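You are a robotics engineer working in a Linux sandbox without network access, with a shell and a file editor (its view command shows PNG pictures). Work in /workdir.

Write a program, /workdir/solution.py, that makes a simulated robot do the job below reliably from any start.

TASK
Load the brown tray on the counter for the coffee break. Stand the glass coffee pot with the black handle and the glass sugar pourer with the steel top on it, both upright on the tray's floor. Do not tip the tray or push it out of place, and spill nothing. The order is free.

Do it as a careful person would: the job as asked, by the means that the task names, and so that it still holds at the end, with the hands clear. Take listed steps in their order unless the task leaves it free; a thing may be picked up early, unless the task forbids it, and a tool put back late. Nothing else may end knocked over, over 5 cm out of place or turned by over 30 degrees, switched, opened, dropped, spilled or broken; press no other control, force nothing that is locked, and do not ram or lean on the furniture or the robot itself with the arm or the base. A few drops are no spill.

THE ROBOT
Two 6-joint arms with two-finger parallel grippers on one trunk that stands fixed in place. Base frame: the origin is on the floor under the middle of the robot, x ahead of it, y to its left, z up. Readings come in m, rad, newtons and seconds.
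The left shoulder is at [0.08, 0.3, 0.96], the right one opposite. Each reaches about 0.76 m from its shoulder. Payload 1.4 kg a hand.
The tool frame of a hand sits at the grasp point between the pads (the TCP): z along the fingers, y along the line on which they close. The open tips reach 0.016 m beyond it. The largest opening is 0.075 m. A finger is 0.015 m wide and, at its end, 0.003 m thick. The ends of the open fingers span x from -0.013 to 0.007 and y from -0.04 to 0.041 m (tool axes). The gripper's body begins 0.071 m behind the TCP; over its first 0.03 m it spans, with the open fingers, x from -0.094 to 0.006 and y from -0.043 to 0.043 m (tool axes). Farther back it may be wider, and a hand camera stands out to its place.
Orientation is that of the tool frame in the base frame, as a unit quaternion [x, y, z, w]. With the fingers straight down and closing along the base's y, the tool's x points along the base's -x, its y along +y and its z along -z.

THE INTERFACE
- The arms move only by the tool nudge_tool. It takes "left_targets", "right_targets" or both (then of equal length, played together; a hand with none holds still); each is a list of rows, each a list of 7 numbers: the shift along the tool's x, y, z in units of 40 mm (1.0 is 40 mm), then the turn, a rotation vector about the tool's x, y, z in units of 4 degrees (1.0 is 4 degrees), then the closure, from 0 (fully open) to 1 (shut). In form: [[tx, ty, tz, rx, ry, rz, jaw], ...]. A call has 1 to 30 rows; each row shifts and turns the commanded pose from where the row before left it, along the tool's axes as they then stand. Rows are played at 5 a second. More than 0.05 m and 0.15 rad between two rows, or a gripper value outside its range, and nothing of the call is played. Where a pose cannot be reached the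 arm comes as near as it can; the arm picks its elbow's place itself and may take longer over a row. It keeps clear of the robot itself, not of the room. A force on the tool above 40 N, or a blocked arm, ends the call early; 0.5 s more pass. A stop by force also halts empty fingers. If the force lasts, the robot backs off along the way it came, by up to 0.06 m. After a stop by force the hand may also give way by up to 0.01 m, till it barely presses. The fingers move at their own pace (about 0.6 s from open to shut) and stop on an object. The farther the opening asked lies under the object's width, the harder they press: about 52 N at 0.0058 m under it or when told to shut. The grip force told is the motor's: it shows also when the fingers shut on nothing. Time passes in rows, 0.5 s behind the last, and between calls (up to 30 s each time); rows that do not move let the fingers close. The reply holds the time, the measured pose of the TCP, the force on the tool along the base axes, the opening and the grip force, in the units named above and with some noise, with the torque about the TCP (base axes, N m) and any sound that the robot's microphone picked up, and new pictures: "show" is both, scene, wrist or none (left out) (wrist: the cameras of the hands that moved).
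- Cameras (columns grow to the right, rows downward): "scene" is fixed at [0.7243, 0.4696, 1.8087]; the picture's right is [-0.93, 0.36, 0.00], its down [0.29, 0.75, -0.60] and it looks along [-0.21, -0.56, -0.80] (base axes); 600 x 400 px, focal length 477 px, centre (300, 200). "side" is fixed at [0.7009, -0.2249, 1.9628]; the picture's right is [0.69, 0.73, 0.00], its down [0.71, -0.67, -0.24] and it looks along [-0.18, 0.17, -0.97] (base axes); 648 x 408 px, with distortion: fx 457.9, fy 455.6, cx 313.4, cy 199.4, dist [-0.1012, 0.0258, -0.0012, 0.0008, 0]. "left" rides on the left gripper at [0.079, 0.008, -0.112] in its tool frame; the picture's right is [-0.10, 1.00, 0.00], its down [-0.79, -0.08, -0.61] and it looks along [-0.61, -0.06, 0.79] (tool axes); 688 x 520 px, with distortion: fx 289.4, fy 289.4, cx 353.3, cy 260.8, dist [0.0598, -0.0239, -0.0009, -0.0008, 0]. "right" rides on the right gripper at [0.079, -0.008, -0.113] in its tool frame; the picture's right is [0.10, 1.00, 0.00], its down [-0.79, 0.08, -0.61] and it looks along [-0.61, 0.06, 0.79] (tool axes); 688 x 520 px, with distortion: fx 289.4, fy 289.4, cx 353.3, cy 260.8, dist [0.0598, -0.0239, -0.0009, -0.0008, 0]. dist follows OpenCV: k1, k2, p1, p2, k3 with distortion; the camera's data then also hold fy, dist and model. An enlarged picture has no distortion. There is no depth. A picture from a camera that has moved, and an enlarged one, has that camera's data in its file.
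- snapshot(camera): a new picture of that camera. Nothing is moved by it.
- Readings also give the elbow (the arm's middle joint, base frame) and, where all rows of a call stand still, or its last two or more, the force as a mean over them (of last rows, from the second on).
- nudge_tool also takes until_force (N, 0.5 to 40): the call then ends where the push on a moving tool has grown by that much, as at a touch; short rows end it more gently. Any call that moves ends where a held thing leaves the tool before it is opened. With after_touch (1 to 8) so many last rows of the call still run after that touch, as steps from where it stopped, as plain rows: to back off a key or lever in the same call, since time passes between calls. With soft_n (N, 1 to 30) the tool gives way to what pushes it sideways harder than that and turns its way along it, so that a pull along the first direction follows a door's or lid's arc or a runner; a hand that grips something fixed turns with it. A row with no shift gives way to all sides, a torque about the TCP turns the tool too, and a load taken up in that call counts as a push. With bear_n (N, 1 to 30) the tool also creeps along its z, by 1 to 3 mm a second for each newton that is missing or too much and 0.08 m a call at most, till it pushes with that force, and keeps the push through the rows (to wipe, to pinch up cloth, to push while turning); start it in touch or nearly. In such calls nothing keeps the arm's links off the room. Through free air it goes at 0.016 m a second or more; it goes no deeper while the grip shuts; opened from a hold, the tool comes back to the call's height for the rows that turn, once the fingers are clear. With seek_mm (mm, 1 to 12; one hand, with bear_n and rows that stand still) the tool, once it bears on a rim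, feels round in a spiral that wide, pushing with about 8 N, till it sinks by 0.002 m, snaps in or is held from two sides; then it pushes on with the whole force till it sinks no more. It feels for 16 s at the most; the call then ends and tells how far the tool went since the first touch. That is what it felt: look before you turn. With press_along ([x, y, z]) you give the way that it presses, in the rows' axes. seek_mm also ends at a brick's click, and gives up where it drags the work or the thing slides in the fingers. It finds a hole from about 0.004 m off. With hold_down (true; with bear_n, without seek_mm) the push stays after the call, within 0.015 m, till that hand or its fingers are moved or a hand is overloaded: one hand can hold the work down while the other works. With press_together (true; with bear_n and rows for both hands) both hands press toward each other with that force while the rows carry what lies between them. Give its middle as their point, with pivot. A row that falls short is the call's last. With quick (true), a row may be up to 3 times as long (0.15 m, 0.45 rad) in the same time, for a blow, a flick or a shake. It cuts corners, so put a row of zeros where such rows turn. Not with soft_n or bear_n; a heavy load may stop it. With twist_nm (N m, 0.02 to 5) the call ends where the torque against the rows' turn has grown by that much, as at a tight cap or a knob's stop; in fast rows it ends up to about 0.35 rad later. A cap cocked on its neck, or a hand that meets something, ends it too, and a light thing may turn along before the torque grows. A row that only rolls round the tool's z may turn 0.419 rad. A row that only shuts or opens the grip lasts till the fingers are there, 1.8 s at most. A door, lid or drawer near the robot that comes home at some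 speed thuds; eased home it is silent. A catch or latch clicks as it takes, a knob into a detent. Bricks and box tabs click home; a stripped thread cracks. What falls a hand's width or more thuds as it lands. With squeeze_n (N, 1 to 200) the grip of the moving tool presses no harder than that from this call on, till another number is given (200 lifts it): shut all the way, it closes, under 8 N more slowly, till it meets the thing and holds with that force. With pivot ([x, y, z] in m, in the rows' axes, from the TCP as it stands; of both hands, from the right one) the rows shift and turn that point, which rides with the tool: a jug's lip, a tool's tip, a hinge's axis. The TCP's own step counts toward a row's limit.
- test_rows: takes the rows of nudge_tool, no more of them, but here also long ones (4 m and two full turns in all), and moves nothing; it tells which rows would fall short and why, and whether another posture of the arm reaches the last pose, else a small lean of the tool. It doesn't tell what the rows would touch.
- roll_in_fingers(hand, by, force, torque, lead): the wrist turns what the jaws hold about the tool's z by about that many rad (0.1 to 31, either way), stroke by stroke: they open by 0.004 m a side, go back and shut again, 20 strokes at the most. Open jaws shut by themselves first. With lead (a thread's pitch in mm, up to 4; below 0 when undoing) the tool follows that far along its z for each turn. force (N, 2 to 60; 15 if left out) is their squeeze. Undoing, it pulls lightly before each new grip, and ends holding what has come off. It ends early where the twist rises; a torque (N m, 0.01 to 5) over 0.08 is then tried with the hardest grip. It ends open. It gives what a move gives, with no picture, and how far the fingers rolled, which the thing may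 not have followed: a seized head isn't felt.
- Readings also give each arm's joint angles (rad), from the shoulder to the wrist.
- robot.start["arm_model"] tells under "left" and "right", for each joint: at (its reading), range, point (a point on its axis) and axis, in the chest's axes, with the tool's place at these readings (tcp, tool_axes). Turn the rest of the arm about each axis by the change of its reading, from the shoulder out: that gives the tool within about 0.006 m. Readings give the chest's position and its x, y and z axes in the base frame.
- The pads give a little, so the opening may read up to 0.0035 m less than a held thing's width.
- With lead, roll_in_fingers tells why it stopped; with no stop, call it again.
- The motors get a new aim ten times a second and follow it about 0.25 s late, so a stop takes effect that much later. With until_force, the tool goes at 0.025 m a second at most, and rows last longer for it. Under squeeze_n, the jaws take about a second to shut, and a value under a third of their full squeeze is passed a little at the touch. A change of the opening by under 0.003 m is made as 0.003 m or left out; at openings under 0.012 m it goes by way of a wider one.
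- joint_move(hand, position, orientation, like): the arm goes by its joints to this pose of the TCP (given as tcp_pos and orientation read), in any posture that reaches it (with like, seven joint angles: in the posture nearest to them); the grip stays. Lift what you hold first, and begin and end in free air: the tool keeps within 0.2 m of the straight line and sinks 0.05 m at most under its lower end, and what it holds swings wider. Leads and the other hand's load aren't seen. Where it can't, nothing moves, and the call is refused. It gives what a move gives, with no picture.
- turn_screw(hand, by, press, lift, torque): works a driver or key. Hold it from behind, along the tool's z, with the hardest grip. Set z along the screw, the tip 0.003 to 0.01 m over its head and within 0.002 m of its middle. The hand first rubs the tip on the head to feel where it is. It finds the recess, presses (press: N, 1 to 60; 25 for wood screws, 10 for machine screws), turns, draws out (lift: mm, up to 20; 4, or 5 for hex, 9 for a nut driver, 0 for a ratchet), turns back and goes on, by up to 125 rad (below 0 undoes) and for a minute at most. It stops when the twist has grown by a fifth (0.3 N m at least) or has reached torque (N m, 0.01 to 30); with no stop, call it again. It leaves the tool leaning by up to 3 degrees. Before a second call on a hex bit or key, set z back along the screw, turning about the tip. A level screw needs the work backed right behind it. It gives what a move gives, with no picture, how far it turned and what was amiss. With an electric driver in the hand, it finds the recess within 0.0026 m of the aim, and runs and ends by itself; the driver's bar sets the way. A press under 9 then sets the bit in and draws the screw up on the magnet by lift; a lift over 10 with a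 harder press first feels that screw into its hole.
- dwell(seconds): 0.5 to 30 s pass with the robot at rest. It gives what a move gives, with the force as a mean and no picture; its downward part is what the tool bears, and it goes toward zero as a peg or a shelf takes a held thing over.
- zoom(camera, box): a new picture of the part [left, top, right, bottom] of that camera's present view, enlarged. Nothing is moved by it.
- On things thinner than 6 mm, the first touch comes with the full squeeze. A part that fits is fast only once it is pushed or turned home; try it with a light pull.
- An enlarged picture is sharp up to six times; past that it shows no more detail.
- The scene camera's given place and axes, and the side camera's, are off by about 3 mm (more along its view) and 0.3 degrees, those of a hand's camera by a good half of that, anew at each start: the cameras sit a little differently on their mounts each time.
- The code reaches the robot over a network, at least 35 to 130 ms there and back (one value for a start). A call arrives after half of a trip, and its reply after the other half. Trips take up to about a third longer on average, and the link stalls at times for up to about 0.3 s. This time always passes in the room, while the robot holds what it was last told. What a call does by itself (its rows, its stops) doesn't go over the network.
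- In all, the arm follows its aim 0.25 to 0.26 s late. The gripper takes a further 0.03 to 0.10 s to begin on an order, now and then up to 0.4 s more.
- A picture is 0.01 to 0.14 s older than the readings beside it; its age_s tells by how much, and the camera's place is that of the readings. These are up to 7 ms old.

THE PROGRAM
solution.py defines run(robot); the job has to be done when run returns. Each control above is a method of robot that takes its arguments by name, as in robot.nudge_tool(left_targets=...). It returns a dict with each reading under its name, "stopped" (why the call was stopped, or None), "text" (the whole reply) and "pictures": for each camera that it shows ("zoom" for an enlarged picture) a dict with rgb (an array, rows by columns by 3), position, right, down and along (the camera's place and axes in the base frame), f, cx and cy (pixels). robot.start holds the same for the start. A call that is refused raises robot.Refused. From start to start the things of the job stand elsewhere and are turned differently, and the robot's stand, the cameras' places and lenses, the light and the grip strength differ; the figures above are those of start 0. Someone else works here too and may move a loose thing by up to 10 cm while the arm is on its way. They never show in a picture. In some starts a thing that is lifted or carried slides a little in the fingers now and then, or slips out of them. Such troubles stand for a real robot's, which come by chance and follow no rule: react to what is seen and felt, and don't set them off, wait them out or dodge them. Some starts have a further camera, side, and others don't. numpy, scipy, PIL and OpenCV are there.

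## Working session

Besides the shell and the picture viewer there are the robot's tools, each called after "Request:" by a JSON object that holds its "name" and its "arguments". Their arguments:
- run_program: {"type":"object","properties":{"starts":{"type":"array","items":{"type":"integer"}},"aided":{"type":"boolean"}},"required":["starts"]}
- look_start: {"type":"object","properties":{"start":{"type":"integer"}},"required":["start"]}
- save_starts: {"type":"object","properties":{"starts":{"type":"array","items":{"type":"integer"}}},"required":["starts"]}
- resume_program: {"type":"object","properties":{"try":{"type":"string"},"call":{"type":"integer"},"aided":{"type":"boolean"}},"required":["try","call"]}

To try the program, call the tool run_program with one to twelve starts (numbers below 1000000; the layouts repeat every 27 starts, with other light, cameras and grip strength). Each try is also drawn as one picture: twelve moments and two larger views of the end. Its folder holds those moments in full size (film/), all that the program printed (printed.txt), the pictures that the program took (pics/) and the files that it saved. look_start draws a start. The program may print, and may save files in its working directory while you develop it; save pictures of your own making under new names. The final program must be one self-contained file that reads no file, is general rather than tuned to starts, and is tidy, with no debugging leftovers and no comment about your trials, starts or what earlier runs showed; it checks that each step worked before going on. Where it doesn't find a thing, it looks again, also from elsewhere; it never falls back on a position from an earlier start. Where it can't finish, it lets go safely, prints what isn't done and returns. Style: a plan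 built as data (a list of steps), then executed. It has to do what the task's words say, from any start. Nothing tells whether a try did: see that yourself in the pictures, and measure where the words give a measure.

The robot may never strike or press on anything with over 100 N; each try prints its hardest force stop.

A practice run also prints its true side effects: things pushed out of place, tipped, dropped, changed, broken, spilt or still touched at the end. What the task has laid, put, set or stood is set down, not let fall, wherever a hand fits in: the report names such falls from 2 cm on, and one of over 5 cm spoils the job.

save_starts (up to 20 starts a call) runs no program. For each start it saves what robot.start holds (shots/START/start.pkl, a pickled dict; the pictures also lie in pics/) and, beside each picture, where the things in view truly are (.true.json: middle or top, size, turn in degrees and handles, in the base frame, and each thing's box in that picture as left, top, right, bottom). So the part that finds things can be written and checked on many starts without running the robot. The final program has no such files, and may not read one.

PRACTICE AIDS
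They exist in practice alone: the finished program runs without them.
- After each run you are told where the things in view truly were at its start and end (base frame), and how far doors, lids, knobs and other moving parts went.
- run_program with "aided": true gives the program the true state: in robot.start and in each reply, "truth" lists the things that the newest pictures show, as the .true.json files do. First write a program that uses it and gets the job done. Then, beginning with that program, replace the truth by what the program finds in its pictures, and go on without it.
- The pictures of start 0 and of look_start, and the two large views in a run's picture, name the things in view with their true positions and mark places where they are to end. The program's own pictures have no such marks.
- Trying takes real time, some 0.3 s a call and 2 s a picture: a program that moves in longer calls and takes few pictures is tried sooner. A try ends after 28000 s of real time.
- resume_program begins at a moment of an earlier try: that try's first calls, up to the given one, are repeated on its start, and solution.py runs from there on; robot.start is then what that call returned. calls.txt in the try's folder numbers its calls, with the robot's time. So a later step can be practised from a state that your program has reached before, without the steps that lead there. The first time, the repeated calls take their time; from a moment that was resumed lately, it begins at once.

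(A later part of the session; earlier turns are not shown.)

```bash
cd /workdir/dev; ls; cat build.sh; wc -l vision.py arm.py job.py; cat job.py
```

```text
aimat.py
arm.py
arm_old.py
base.py
blk.py
blk2.py
blk3.py
blk4.py
blk5.py
blk6.py
build.sh
calib.py
calib2.py
cam.py
camerr.py
dg.sh
draw.py
drawhold.py
exp1.py
exp_block.py
exp_block2.py
exp_block3.py
exp_block4.py
exp_common.py
exp_rim.py
exp_scan.py
exp_scan2.py
exp_scan3.py
find.py
fr2.pkl
fr2.py
fr3.py
fr4.py
fr5.py
fric.py
holdtest.py
job.py
kin.py
logs.py
mock.py
mont.py
pz.py
rec.py
rect.py
show.py
sl.py
sum.py
t1.py
t2.py
t3.py
t4.py
t5.py
top.py
trailer.py
traytest.py
traytest2.py
traytest3.py
traytest4.py
traytest5.py
v2
v3
v4
v5
vision.py
vision_old.py
#!/bin/bash
cd /workdir/dev
if [ "$1" = final ]; then cat vision.py arm.py job.py > ../solution.py; else cat vision.py arm.py job.py rec.py trailer.py $2 > ../solution.py; fi
python3 -m py_compile ../solution.py && rm -rf ../__pycache__
  423 vision.py
  192 arm.py
  506 job.py
 1121 total


# ---------------------------------------------------------------- things

@dataclass(eq=False)
class Thing:
    name: str
    outline: object          # its edges, as seen from a place
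    height: float
    size: float              # radius of a ball that holds it
    turns: object            # the turns that make it look different
    sweep: tuple             # outline, turns and tile for a search of the whole counter
    sure: float              # a fit this good needs no second search
    discs: tuple = ()        # its footprint: (x, y, radius), the body first
    grips: tuple = ()        # (distance from its axis, height, tilt of the fingers), the best first
    width: float = 0.0       # between the fingers
    weight: float = 0.0
    pose: Pose = None
    arm: Arm = None
    grip: tuple = None
    start: object = None     # the place that it is taken from
    spot: object = None      # the place where it is to stand
    held: Pose = None        # its pose in the tool's frame
    loaded: bool = False

    @property
    def round(self):
        return len(self.turns) == 1

    @property
    def radius(self):
        return self.discs[0][2]

    @property
    def in_hand(self):
        return self.held is not None and abs(self.arm.opening - self.width) < 0.009

    @property
    def slid(self):
        """Whether it sits in the fingers far from how it was taken."""
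        return extent(self.tool_at(self.held).offset(standing(0, 0, 0)), 0.1) > 0.014

    def tool_at(self, pose):
        distance, height, tilt = self.grip
        return pose @ Pose([distance, 0, height], tool_axes(np.pi, tilt))


def make_things():
    tray_turns = np.radians(np.arange(-90, 90, 3))
    tray = Thing("tray", tray_outline, TRAY_HEIGHT, 0.15, tray_turns, (tray_outline, tray_turns[::2], 0.15), 0.5)
    pot = Thing("coffee pot", pot_outline, 0.143, 0.12, np.radians(np.arange(-180, 180, 5)), (collar_outline, [0], 0.075),
                0.45, ((0, 0, 0.0585), (0.08, 0, TUBE), (HANDLE[-1, 0], 0, TUBE)), ((0.065, 0.107, 72), (0.065, 0.11, 79)), 0.016, 3.35)
    pourer = Thing("sugar pourer", pourer_outline, 0.135, 0.07, [0], (pourer_outline, [0], 0.075),
                   0.42, ((0, 0, 0.034),), ((0, 0.06, 57), (0, 0.077, 64), (0, 0.095, 71), (0, 0.113, 78)), 0.058, 4.3)
    return tray, pot, pourer


# ---------------------------------------------------------------- choosing places
# A place is a row of x, y and yaw. Each gap that it leaves costs the more, the narrower it is.

CARRY_HEIGHT, LOW_HEIGHT = TRAY_HEIGHT + 0.017, 0.018
HAND_DISCS = [(back, side * across, radius) for side in (1, -1) for back, across, radius in
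              ((-0.008, 0.036, 0.008), (0.012, 0.04, 0.011), (0.035, 0.046, 0.014), (0.06, 0.053, 0.018))]
HAND_DISCS += [(0.1, 0, 0.05), (0.15, 0, 0.05)]
WALL_GAPS = np.array([0.01, 0.013, 0.016, 0.019, 0.023, 0.028, 0.035])


def place_of(pose):
    return np.array([*pose.at[:2], pose.yaw])


def way_between(start, places):
    way = places - start
    way[..., 2] = wrapped(way[..., 2])
    return way


def wrapped(angle):
    return (angle + np.pi) % (2 * np.pi) - np.pi


def tightness(gap):
    return np.exp(np.minimum(-gap / 0.005, 30))


def disc_at(places, along, across=0.0):
    places = np.atleast_2d(places)
    return places[:, :2] + (along * radial(places[:, 2]) + across * radial(places[:, 2] + np.pi / 2))[:, :2]


def wall_gaps(tray, points, radius):
    """From discs to the inner faces of the tray's two nearer walls."""
    return TRAY_HALF - TRAY_WALL - radius - np.abs((points - tray.at[:2]) @ tray.axes[:2, :2])


def tray_gap(thing, tray, places):
    """From the outside of the tray to a thing at each of `places`."""
    return np.min([np.linalg.norm(np.minimum(wall_gaps(tray, disc_at(places, along), -TRAY_WALL), 0), axis=1) - radius
                   for along, _, radius in thing.discs], axis=0)


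def leaves_room(thing, other, tray):
    """Whether `other` fits into the tray's corner that is farthest from the thing."""
    corner = TRAY_HALF - TRAY_WALL - other.radius - 0.006
    return np.linalg.norm(np.abs(tray.inverse().place(thing.pose.at)[:2]) + corner) > thing.radius + other.radius + 0.006


def crowding(thing, grip, places, other, other_places):
    """The cost of a held thing and its hand at each of `places`, beside `other` at each of `other_places`."""
    discs = [*thing.discs, *((grip[0] + back, across, radius) for back, across, radius in HAND_DISCS)]
    gap = np.inf
    for mine, theirs in itertools.product(discs, other.discs):
        gap = np.minimum(gap, cdist(disc_at(places, *mine[:2]), disc_at(other_places, *theirs[:2])) - mine[2] - theirs[2])
    return tightness(gap - 0.003)


def strain(thing, grip, places):
    """The cost of stretching the arm and bending its wrist to hold a thing high over each of `places`."""
    distance, height, tilt = grip
    at = np.c_[disc_at(places, distance), np.full(len(places), COUNTER + height + CARRY_HEIGHT + 0.047)]
    spare = thing.arm.spare_reach(at, tool_axes(places[:, 2] + np.pi, tilt + 8))
    bend = wrapped(places[:, 2] - np.arctan2(*(thing.arm.points[0] - at).T[1::-1]))
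    return tightness(spare - 0.008) + 0.1 * bend ** 2 + 0.1 * thing.grips.index(grip)


def yaws_for(thing, xy):
    """Turns of a thing at `xy` that point its grip roughly at its arm."""
    return np.arctan2(*(thing.arm.points[0, :2] - xy)[::-1]) + np.radians(np.arange(-35, 36, 7))


def spots(thing, grip, tray, start):
    """The likelier places in the tray for a thing that comes from `start`, and their costs."""
    rows = (np.r_[half - WALL_GAPS, WALL_GAPS - half] for half in TRAY_HALF - TRAY_WALL - thing.radius)
    grid = tray.at[:2] + np.array(list(itertools.product(*rows))) @ tray.axes[:2, :2].T
    places = np.array([[*xy, yaw] for xy, yaw in itertools.product(grid, yaws_for(thing, tray.at[:2]))])
    cost = tightness(wall_gaps(tray, places[:, :2], thing.radius)).sum(1) + strain(thing, grip, places)
    if not thing.round:
        along, _, radius = thing.discs[-1]
        inside = wall_gaps(tray, disc_at(places, along), radius).min(1)
        cost += tightness(np.maximum(inside, -inside - TRAY_WALL - 2 * radius)) + 0.25 * (inside < 0)
    cost += 0.3 * np.linalg.norm(places[:, :2] - start[:2], axis=1)
    keep = cost < cost.min() + 1.0
    return places[keep], cost[keep]


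def best_spot(thing, grip, start, tray, other):
    """The cost and place in the tray that suit a thing coming from `start`, with room left for `other`."""
    places, cost = spots(thing, grip, tray, start)
    cost += np.max([crowding(thing, grip, start + share * way_between(start, places), other, place_of(other.pose))[:, 0]
                    for share in np.linspace(0.125, 1, 8)], axis=0)
    if not other.loaded:
        theirs, their_cost = spots(other, other.grips[-1], tray, place_of(other.pose))
        cost += (their_cost[:, None] + crowding(other, other.grips[-1], theirs, thing, places)).min(0)
    return cost.min(), places[cost.argmin()]


# ---------------------------------------------------------------- the job

FAIR = 0.33
ON_GROUND = 0.012
LEANING = np.radians(7)
LONGEST_HOP = 0.25
SMALL_TURNS = np.radians(np.arange(-36, 37, 3))      # partly hidden, the tray would also fit a quarter turn off
FAR_SPANS = ([-5, -2.5, 0, 2.5, 5], [-4, 0, 4], [-4, 0, 4], [-0.018, -0.009, 0, 0.009, 0.018])
NEAR_SPANS = ([0], [-5, -2.5, 0, 2.5, 5], [0], [-0.005, 0, 0.005])
SLIPS = list(itertools.product(np.arange(0, 0.075, 0.008), np.radians(np.arange(-15, 16, 3))))


class Job:
    def __init__(self, robot):
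        self.robot = robot
        self.arms = [Arm(robot, side) for side in ("left", "right")]
        self.cameras = {name: View(picture) for name, picture in robot.start["pictures"].items() if name in ("scene", "side")}
        self.drifts = {name: np.zeros(3) for name in self.cameras}
        self.tray, *self.things = make_things()

    def other(self, thing):
        return next(other for other in self.things if other is not thing)

    def upright(self, thing, x, y, yaw):
        """A thing stood up at this place, on whatever lies under it."""
        inside = thing is not self.tray and wall_gaps(self.tray.pose, np.array([x, y]), 0).min() > 0
        return standing(x, y, COUNTER + TRAY_FLOOR * inside, yaw)

    def propped(self, thing, pose):
        """The ways in which a thing near `pose` could lean on the tray's rim."""
        gaps = wall_gaps(self.tray.pose, pose.at[:2], 0)
        if thing is self.tray or abs(gaps.min()) > thing.radius + 0.02:
            return []
        lean = np.arcsin(min(0.45, TRAY_HEIGHT / (thing.radius + abs(gaps.min()))))
        level = standing(*pose.at[:2], COUNTER + thing.radius * np.sin(lean), pose.yaw)
        return [level.moved(0, way * lean * self.tray.pose.axes[:, 1 - gaps.argmin()]) for way in (1, -1)]

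    # ------------------------------------------------------------ seeing

    def fixed_view(self, name, picture, blur):
        view = View(picture, blur)
        view.camera = view.camera.moved(self.drifts[name])
        for arm in self.arms:
            arm.hide_in(view)
        return view

    def sight(self, thing, guess):
        """Fits a thing near `guess` in enlarged pictures of the fixed cameras, and merges the fits."""
        turns, reach, leeway = ([0], 0.018, [0.006, 0.006, 0.001]) if thing.in_hand else (thing.turns, 0.025, [1, 1, 1e-4])
        fits, middle = {}, guess.place(UP * thing.height / 2)
        for name, view in self.cameras.items():
            centre = view.project(middle)
            half = view.focal[0] * (thing.size + reach) / np.linalg.norm(middle - view.camera.at)
            if view.shows(centre):
                box = np.clip([centre - half, centre + half], 0, view.size).astype(int).ravel().tolist()
                close = self.fixed_view(name, self.robot.zoom(camera=name, box=box)["pictures"]["zoom"], 1.5)
                fits[name] = match_standing(close, thing.outline, guess, turns, reach)
        best = best_of([Fit(guess, 0.0), *fits.values()])
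        if best.quality < FAIR:
            return best
        fits = {name: fit for name, fit in fits.items()
                if fit.quality > max(FAIR, 0.6 * best.quality) and extent(fit.pose.offset(best.pose), 0.12) < 0.025}
        pose = merged(list(fits.values()), [self.cameras[name].camera.at for name in fits], guess, leeway)
        if thing is self.tray and thing.pose is None:
            self.drifts.update({name: pose.at - fit.pose.at for name, fit in fits.items()})
        return Fit(pose, best.quality)

    def guesses(self, thing):
        if thing.pose is not None:
            yield thing.pose
        for name in self.cameras:
            view = self.fixed_view(name, self.robot.snapshot(camera=name)["pictures"][name], 1.0)
            yield from sweep(view, *thing.sweep)[:3]

    def search(self, thing):
        """The best fit of a thing: where it last was, or else anywhere on the counter; upright, or else propped."""
        best = Fit(thing.pose, 0.0)
        for guess in self.guesses(thing):
            fit = self.sight(thing, self.upright(thing, *place_of(guess)))
            if fit.quality < thing.sure or fit.pose.lean > LEANING / 2:
                leaning = [self.sight(thing, pose) for pose in self.propped(thing, guess)]
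                fit = best_of([fit, *(each for each in leaning if each.quality > fit.quality + 0.05)])
            best = best_of([best, fit])
            if best.quality > thing.sure:
                break
        return best

    def has_moved(self, thing):
        seen = self.search(thing)
        return seen.quality > thing.sure and np.linalg.norm(seen.pose.at - thing.pose.at) > 0.02

    def follow(self, thing):
        """Brings a thing's place up to date if it can be seen; gives how far it has moved, or None."""
        fit, before = self.search(thing), thing.pose
        if fit.quality < FAIR:
            return None
        thing.pose = fit.pose if fit.pose.lean > LEANING else self.upright(thing, *place_of(fit.pose))
        step = thing.pose.offset(before or thing.pose)
        return np.linalg.norm(step[:3]) + thing.size * abs(step[5])

    def find(self, thing):
        """Finds a thing in the fixed cameras or else, with the hands held elsewhere, in theirs too."""
        if self.follow(thing) is not None:
            return
        fits = []
        for arm in self.arms:
            arm.move(Pose([0.4, 0.55 * arm.points[0, 1], COUNTER + 0.22], tool_axes(0.0, 25)), 0.03)
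            view = arm.view()
            fits += [match_standing(view, thing.outline, self.upright(thing, *place_of(guess)), thing.turns, 0.03)
                     for guess in sweep(view, *thing.sweep)[:3]]
            best = best_of(fits)
            thing.pose = self.upright(thing, *place_of(best.pose))
            found = self.follow(thing) is not None or best.quality > thing.sure
            self.park(arm)
            if found:
                return
        raise Setback(f"the {thing.name} is not to be seen")

    def hand_view(self, thing, guess):
        view = thing.arm.view()
        hide_walls(view, self.tray.pose, guess.at)
        return view

    def home_in(self, thing, spans, reach):
        """Sees with the hand's camera where the tool truly is beside the thing, or else how the thing leans."""
        arm, view = thing.arm, self.hand_view(thing, thing.pose)
        rolls, pitches, yaws, ranges = spans
        guesses = around(view, thing.pose, (rolls, pitches, [0] if thing.round else yaws, ranges))
        fit = match_close(view, thing.outline, guesses, reach)
        tool = thing.pose @ fit.pose.inverse() @ arm.pose
        if fit.quality < 0.4 or np.linalg.norm(tool.at - arm.pose.at) > reach:
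            raise Setback(f"the hand does not see the {thing.name} where it was")
        if thing.pose.lean > LEANING:
            thing.pose = fit.pose
        else:
            arm.pose = tool

    def check_hold(self, thing):
        """Makes sure that the thing is in the fingers, and sees how it sits there; gives its pose."""
        if not thing.in_hand:
            raise Setback(f"the {thing.name} is not in the fingers")
        tool = thing.arm.pose
        guess = tool @ thing.held
        view = self.hand_view(thing, guess)
        fit = best_of(refine(view, thing.outline, guess, guess, [0.003] * 3 + [0.02] * 3, reaches)
                      for reaches in ((6, 5, 4, 3, 2, 2), (16, 12, 9, 6, 4, 3, 2, 2)))
        if fit.quality < 0.5:
            slips = [guess.moved(-drop * guess.axes[:, 2]).swung(pitch * tool.axes[:, 1], tool.at) for drop, pitch in SLIPS]
            slipped = match_close(view, thing.outline, slips, 0.006)
            fit = slipped if slipped.quality > fit.quality + 0.1 else fit
        if fit.quality > FAIR:
            thing.held = tool.inverse() @ fit.pose
        return tool @ thing.held

    def clearance(self, thing, pose):
        """How high a thing's lowest edge is over the counter or the tray's floor."""
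        return pose.at[2] - thing.radius * np.sin(pose.lean) - self.upright(thing, *place_of(pose)).at[2]

    def locate(self, thing):
        """Sees where the held thing has come to rest; that also tells where the tool truly is."""
        arm, clearance = thing.arm, self.clearance(thing, self.check_hold(thing))
        if clearance < ON_GROUND:
            arm.pose = arm.pose.moved(-clearance * UP)
        now = arm.pose @ thing.held
        seen = self.sight(thing, now)
        if seen.quality > FAIR:
            arm.pose = arm.pose.moved(seen.pose.at - now.at)
        thing.pose = arm.pose @ thing.held

    # ------------------------------------------------------------ moving

    def park(self, arm):
        arm.move(Pose([0.35, arm.points[0, 1], COUNTER + 0.13], tool_axes(0.0, 65)), 0.03)

    def hop(self, thing, place, height):
        """Lifts the held thing to `height`, carries it level to `place`, stands it there and sees how it stands."""
        poses = [standing(x, y, COUNTER + height, yaw) for x, y, yaw in (place_of(thing.pose), place)]
        goals = [pose @ thing.held.inverse() for pose in (*poses, self.upright(thing, *place))]
        thing.arm.ferry(goals, thing.weight, thing.held.place(UP * thing.height / 2))
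        self.locate(thing)

    def review(self, thing):
        """Picks a new place for the held thing if the tray or the other thing has been moved."""
        if max(self.follow(each) or 0.0 for each in (self.tray, self.other(thing))) > 0.006:
            thing.spot = best_spot(thing, thing.grip, place_of(thing.pose), self.tray.pose, self.other(thing))[1]

    def stage(self, thing):
        """How far the thing can go toward its place in one low hop without nearing the tray."""
        start = place_of(thing.pose)
        way = way_between(start, thing.spot)
        places = start + np.linspace(0, min(1, LONGEST_HOP / np.linalg.norm(way * [1, 1, 0.2])), 50)[:, None] * way
        clear = np.cumprod(tray_gap(thing, self.tray.pose, places) > 0.025).sum()
        return places[max(clear - 1, 0)]

    # ------------------------------------------------------------ steps

    def raise_hands(self, _):
        for arm in self.arms:
            if arm.pose.at[2] < COUNTER + 0.06:
                arm.move(Pose([min(arm.pose.at[0], 0.36), arm.pose.at[1], COUNTER + 0.09], arm.pose.axes), 0.03)
            self.park(arm)

    def survey(self, thing):
        for each in (self.tray, *self.things):
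            self.find(each)
        self.tray.turns = SMALL_TURNS
        self.tray.sweep = (tray_outline, self.tray.pose.yaw + SMALL_TURNS[::2], self.tray.size)
        for each, arm in zip(sorted(self.things, key=lambda each: -each.pose.at[1]), self.arms):
            each.arm = each.arm or arm
        inside = [each for each in self.things if each.pose.lean < LEANING
                  and wall_gaps(self.tray.pose, each.pose.at[:2], each.radius).min() > -0.006]
        for each in self.things:
            other = self.other(each)
            each.loaded = each in inside and (other in inside or leaves_room(each, other, self.tray.pose))

    def choose(self, thing):
        """Picks the grip, the side to come from and the place in the tray."""
        other, options = self.other(thing), []
        yaws = yaws_for(thing, thing.pose.at[:2]) if thing.round else [thing.pose.yaw]
        starts = np.array([[*thing.pose.at[:2], yaw] for yaw in yaws])
        for grip in thing.grips:
            costs = strain(thing, grip, starts) + crowding(thing, grip, starts, other, place_of(other.pose))[:, 0]
            start = starts[costs.argmin()]
            cost, spot = best_spot(thing, grip, start, self.tray.pose, other)
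            options.append((costs.min() + cost, grip, start, spot))
        _, thing.grip, thing.start, thing.spot = min(options, key=lambda option: option[0])
        thing.pose = thing.pose @ standing(0, 0, 0, thing.start[2] - thing.pose.yaw)

    def approach(self, thing):
        """Comes up to the thing in stages, seeing at each that it still stands there."""
        arm = thing.arm
        for back, rise, spans, reach in ((0.11, 0.015, FAR_SPANS, 0.06), (0.06, 0.0, NEAR_SPANS, 0.02)):
            arm.reach(thing.tool_at(thing.pose).moved(back * thing.pose.axes[:, 0] + rise * UP), 0.025, 0.006)
            if thing.pose.lean < LEANING and self.has_moved(thing):
                raise Setback(f"the {thing.name} has moved")
            self.home_in(thing, spans, reach)
        for back in (0.032, 0.014, 0.0, 0.0):
            arm.reach(thing.tool_at(thing.pose).moved(back * thing.pose.axes[:, 0]), 0.012, 0.0025)
            self.home_in(thing, NEAR_SPANS, 0.02)
            if np.linalg.norm(thing.tool_at(thing.pose).at - arm.pose.at) < 0.003:
                return

    def grasp(self, thing):
        thing.held = thing.arm.pose.inverse() @ thing.pose
        thing.arm.grip(1.0)
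        thing.pose = self.check_hold(thing)

    def bring_near(self, thing):
        """Takes a thing that stands far from the tray up to it, low over the counter."""
        for _ in range(4):
            self.review(thing)
            stage = self.stage(thing)
            if np.linalg.norm(stage[:2] - thing.pose.at[:2]) < 0.06:
                return
            self.hop(thing, stage, LOW_HEIGHT)
            if thing.slid:
                self.settle(thing)
                self.let_go(thing)
                raise Setback(f"the {thing.name} has slid in the fingers")

    def put_in(self, thing):
        """Lifts the thing over the rim onto the tray's floor; each new try keeps farther from the walls."""
        for _ in range(3):
            self.hop(thing, thing.spot, CARRY_HEIGHT)
            if self.clearance(thing, thing.pose) < ON_GROUND:
                return
            thing.spot[:2] += 0.004 * unit(self.tray.pose.at[:2] - thing.spot[:2])
            self.review(thing)
        raise Setback(f"the {thing.name} does not come down on the tray's floor")

    def correct(self, thing):
        for _ in range(2):
            if np.linalg.norm(thing.spot[:2] - thing.pose.at[:2]) > 0.007 and not thing.slid:
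                self.hop(thing, thing.spot, LOW_HEIGHT)

    def settle(self, thing):
        """Rights a thing that has come down on an edge of its foot."""
        for _ in range(2):
            if thing.pose.lean > np.radians(3.5) and self.clearance(thing, thing.pose) < ON_GROUND:
                thing.arm.move(self.upright(thing, *place_of(thing.pose)) @ thing.held.inverse(), 0.006)
                self.locate(thing)
        if self.clearance(thing, thing.pose) > ON_GROUND or thing.pose.lean > LEANING:
            raise Setback(f"the {thing.name} does not stand flat")

    def let_go(self, thing):
        arm = thing.arm
        if thing.held is not None:
            thing.pose, thing.held = arm.pose @ thing.held, None
        arm.grip(0.0)
        if arm.pose.at[0] > 0.4:
            arm.move(arm.pose.moved(-0.11 * unit(arm.pose.axes[:, 2] * [1, 1, 0]) + 0.01 * UP), 0.015)
        self.park(arm)

    def confirm(self, thing):
        self.survey(thing)
        if not thing.loaded:
            raise Setback(f"the {thing.name} does not stand in the tray")

    def put_back(self, thing):
        """Stands what is still in the fingers where it was taken from."""
        self.hop(thing, thing.start, CARRY_HEIGHT)


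# ---------------------------------------------------------------- the plan

Step = namedtuple("Step", "action thing")
SETBACKS = 12


def make_plan(job):
    plan = [Step(job.raise_hands, None), Step(job.survey, None)]
    for thing in job.things:
        plan += [Step(action, thing) for action in (job.choose, job.approach, job.grasp, job.bring_near,
                                                    job.put_in, job.correct, job.settle, job.let_go, job.confirm)]
    return plan


def after_setback(job, plan, thing):
    """The steps that are left: on from where the thing is if it is still held, else from a new look at the counter."""
    if thing is not None and thing.in_hand:
        return [Step(job.locate, thing)] + plan[plan.index(Step(job.bring_near, thing)):]
    return plan if thing is None else [Step(job.let_go, thing)] + plan[1:]


def execute(job, steps):
    """Does the steps; gives the one that met a setback, if any did."""
    for step in steps:
        try:
            if step.thing is None or not step.thing.loaded:
                step.action(step.thing)
        except (Setback, job.robot.Refused) as setback:
            print(f"{step.action.__name__}: {setback}")
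            return step
    return None


def run(robot):
    job = Job(robot)
    steps = plan = make_plan(job)
    for _ in range(SETBACKS):
        failed = execute(job, steps)
        if failed is None and all(thing.loaded for thing in job.things):
            print("Both things stand on the tray.")
            return
        steps = after_setback(job, plan, failed and failed.thing)
    if failed and failed.thing:
        if failed.thing.in_hand:
            execute(job, [Step(job.put_back, failed.thing)])
        execute(job, [Step(job.let_go, failed.thing)])
    print("Not on the tray:", ", ".join(thing.name for thing in job.things if not thing.loaded))
```

```bash
cd /workdir/dev; cat arm.py
```

```text
# ---------------------------------------------------------------- arms

STIFFNESS = np.array([80.0, 80.0, 80.0, 10.0, 10.0, 10.0])        # of the joints, N m / rad
FRICTION = np.radians([0.18, 0.0, 0.0, 0.0, 0.25, 0.24])          # how far a turning joint trails
LEVER_FRICTION = np.radians([0.0, 1.8, 1.65, 4.8, 0.0, 0.0])      # and more, for each metre that the hand stands out
LOAD_FRICTION = 0.12                                              # and more, as a share of what a load bends it by
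FLEX = 0.0009                                                     # what the links give unseen, m / N
DROOP = 0.03                                                      # and for each metre that the hand stands out
FERRY_ROWS = (2, 5, 13, 7, 3)                                     # take the weight, up, across, down, hand it over
HAND_CENTRE = np.array([0.0, 0.0, -0.11])
WRIST = np.array([[-0.044, 0, -0.11], [-0.08, 0, -0.17], [-0.044, 0, -0.24]])
BALL = 0.05 * unit(np.array(list(itertools.product((-1, 0, 1), repeat=3))))


class Setback(Exception):
    """A step did not turn out as planned."""


def tool_axes(heading, tilt):
    """Fingers pointing along `heading`, raised by `tilt` degrees from straight down, closing level."""
    return turn(np.multiply.outer(heading, UP)) @ turn([0, -np.radians(tilt), 0]) @ np.diag([-1.0, 1.0, -1.0])


class Arm:
    """One arm. `aim` is its command, `read` what its motors tell; `skew` leads from there to where the tool truly is."""

    def __init__(self, robot, side):
        self.robot, self.side = robot, side
        model = robot.start["arm_model"][side]
        chest = Pose(robot.start["chest position"], np.transpose(robot.start["chest axes"]))
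        self.used = np.linalg.norm(model["axis"], axis=1) > 0.5
        self.rest, self.limits, points, axes = (np.array(model[k])[self.used] for k in ("at", "range", "point", "axis"))
        self.points, self.joint_axes = chest.place(points), unit(axes @ chest.axes.T)
        self.rest_tool = chest @ Pose(model["tcp"], np.transpose(model["tool_axes"]))
        self.skew, self.jaw = standing(0, 0, 0), 0.0
        self.aim, self.bias = None, np.zeros(6)
        self.take(robot.start)

    def take(self, reply):
        value = {key[len(self.side) + 1:]: item for key, item in reply.items() if key.startswith(self.side + "_")}
        self.read = Pose(value["tcp_pos"], Rotation.from_quat(value["orientation"]).as_matrix())
        self.angles = self.solve(self.read, np.array(value["joint angles"])[self.used])
        self.opening, self.elbow = value["width"], np.array(value["elbow"])

    def droop(self, tool):
        return DROOP * (np.linalg.norm((tool.at - self.points[0])[:2]) - 0.4) * UP

    @property
    def pose(self):
        return (self.read @ self.skew).moved(-self.droop(self.read))

    @pose.setter
    def pose(self, seen):
        self.skew = self.read.inverse() @ seen.moved(self.droop(self.read))

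    def forward(self, angles):
        """The tool's pose and the Jacobian at these angles."""
        frame, places, axes = standing(0, 0, 0), [], []
        for point, axis, spin in zip(self.points, self.joint_axes, turn(self.joint_axes * (angles - self.rest)[:, None])):
            places.append(frame.place(point))
            axes.append(frame.axes @ axis)
            frame = frame @ Pose(point - spin @ point, spin)
        tool = frame @ self.rest_tool
        return tool, np.vstack([np.cross(axes, tool.at - places).T, np.transpose(axes)])

    def solve(self, goal, angles):
        """The joint angles, near `angles`, that bring the tool closest to `goal`."""
        weights = np.repeat([1.0, 0.2], 3)
        for _ in range(40):
            tool, jacobian = self.forward(angles)
            miss, jacobian = goal.offset(tool) * weights, jacobian * weights[:, None]
            if np.linalg.norm(miss) < 2e-5:
                break
            step = jacobian.T @ np.linalg.solve(jacobian @ jacobian.T + 1e-4 * np.eye(6), miss)
            angles = np.clip(angles + step * min(1, 0.4 / np.abs(step).max()), *self.limits.T)
        return angles

    def spare_reach(self, at, axes):
        """How much farther the elbow could stretch, for one or many poses of the tool."""
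        base, shoulder, elbow, wrist, swivel, flange = self.points
        along = self.rest_tool.axes[:, 2]
        swivel = flange + along * ((swivel - flange) @ along)
        centre = at + axes @ self.rest_tool.inverse().place(swivel)
        out = unit((centre - base) * [1, 1, 0])
        link = unit(out * (axes[..., 2] * out).sum(-1, keepdims=True) + UP * axes[..., 2])
        root = base * [1, 1, 0] + out * np.linalg.norm((shoulder - base)[:2]) + UP * shoulder
        span = np.linalg.norm(centre - link * np.linalg.norm(swivel - wrist) - root, axis=-1)
        return np.linalg.norm(elbow - shoulder) + np.linalg.norm(wrist - elbow) - span

    def levers(self, angles, point):
        """The lever that a weight at this point of the tool has on each joint."""
        tool, jacobian = self.forward(angles)
        return jacobian.T @ np.r_[UP, np.cross(tool.axes @ point, UP)]

    def aim_at(self, angles, turning=0.0, weight=0.0, centre=HAND_CENTRE):
        """The command that holds these angles against a weight, and against friction where joints are `turning`."""
        sag = weight * self.levers(angles, centre) / STIFFNESS
        friction = FRICTION + LEVER_FRICTION * np.abs(self.levers(angles, HAND_CENTRE)) + LOAD_FRICTION * np.abs(sag)
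        return self.forward(angles + sag + self.bias + friction * np.tanh(turning / 0.003))[0]

    def line(self, angles, goal, *load):
        """The commands that lead straight from `angles` to the true pose `goal`, and the angles there."""
        start, path = self.forward(angles)[0], [angles]
        way = (goal.moved(self.droop(goal)) @ self.skew.inverse()).offset(start)
        for share in np.linspace(0, 1, 2 + int(extent(way, 0.35) / 0.03))[1:]:
            path.append(self.solve(start.moved(share * way[:3], share * way[3:]), path[-1]))
        return [self.aim_at(angles, turning, *load) for angles, turning in zip(path, np.gradient(path, axis=0))], path[-1]

    def anchor(self):
        """Sets the command to where the tool is, if it is not known: at the start, and after a stop."""
        if self.aim is None:
            self.aim, like = self.read, np.zeros(len(self.used))
            like[self.used] = self.angles
            with suppress(self.robot.Refused):
                self.take(self.robot.joint_move(hand=self.side, position=self.aim.at.tolist(), like=like.tolist(),
                                                orientation=Rotation.from_matrix(self.aim.axes).as_quat().tolist()))

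    def rows_through(self, aims, pace, most):
        """Rows that lead the command through `aims`, easing in and out: by `pace` each, if `most` rows allow it."""
        knots = [self.aim, *aims]
        legs = [b.offset(a) for a, b in zip(knots, knots[1:])]
        run = np.r_[0, np.cumsum([extent(leg, 0.35) + 1e-6 for leg in legs])]
        count, rows = min(int(1.5 * run[-1] / pace) + 1, most), []
        for at in run[-1] * (1 - np.cos(np.linspace(0, np.pi, count + 1)[1:])) / 2:
            index = min(np.searchsorted(run, at), len(legs)) - 1
            step = legs[index] * (at - run[index]) / (run[index + 1] - run[index])
            aim = knots[index].moved(step[:3], step[3:])
            local = self.aim.inverse() @ aim
            rows.append([*(local.at / 0.04).tolist(), *(np.degrees(turn_of(local.axes)) / 4).tolist(), self.jaw])
            self.aim = aim
        return rows

    def pause(self, count):
        return [[0.0] * 6 + [self.jaw]] * count

    def play(self, rows):
        aim, self.aim = self.aim, None
        reply = self.robot.nudge_tool(**{self.side + "_targets": rows})
        self.take(reply)
        if reply["stopped"]:
            raise Setback(reply["stopped"])
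        self.aim = aim

    def move(self, goal, pace):
        """Goes straight to `goal` with an empty hand, and learns from what the joints fell short by."""
        self.anchor()
        aims, angles = self.line(self.angles, goal)
        self.play(self.rows_through(aims, pace, 27) + self.pause(2) + self.rows_through([self.aim_at(angles)], pace, 1))
        if np.abs(angles - self.angles).max() < 0.025:
            self.bias = np.clip(self.bias + 0.4 * (angles - self.angles), -0.008, 0.008)

    def ferry(self, goals, weight, centre):
        """Takes up a weight, carries it through three `goals` and hands it over to what lies beneath the last.

        This is one call, because a loaded arm that rests in the air lies so far under its command
        that it counts as blocked. If the hand is held up at the end, it stops pressing.
        """
        self.anchor()
        legs, angles = [[self.aim_at(self.angles, 0.0, weight, centre)]], self.angles
        for goal in goals:
            aims, angles = self.line(angles, goal.moved(FLEX * weight * UP), weight, centre)
            legs.append(aims)
        legs.append([self.aim_at(self.line(angles, goals[-1].moved(-0.002 * UP))[1])])
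        self.play([row for aims, most in zip(legs, FERRY_ROWS) for row in self.rows_through(aims, 0.004, most)])
        if extent(self.aim.offset(self.read), 0.35) > 0.02:
            self.move(self.pose, 0.015)

    def reach(self, goal, pace, within):
        for _ in range(3):
            self.move(goal, pace)
            if extent(goal.offset(self.pose), 0.15) < within:
                return

    def grip(self, jaw):
        self.anchor()
        self.jaw = jaw
        self.play(self.pause(3))

    def view(self):
        view = View(self.robot.snapshot(camera=self.side)["pictures"][self.side], 1.2)
        hide_gripper(view, self.read, self.opening)
        view.camera = self.pose @ self.read.inverse() @ view.camera
        return view

    def hide_in(self, view):
        """Masks the hand and forearm in a fixed camera's picture."""
        hide_gripper(view, self.pose, self.opening)
        wrist = self.pose.place(WRIST)
        for centres in (wrist, np.array([wrist[-1], self.elbow])):
            view.hide((centres[:, None] + BALL).reshape(-1, 3))
```

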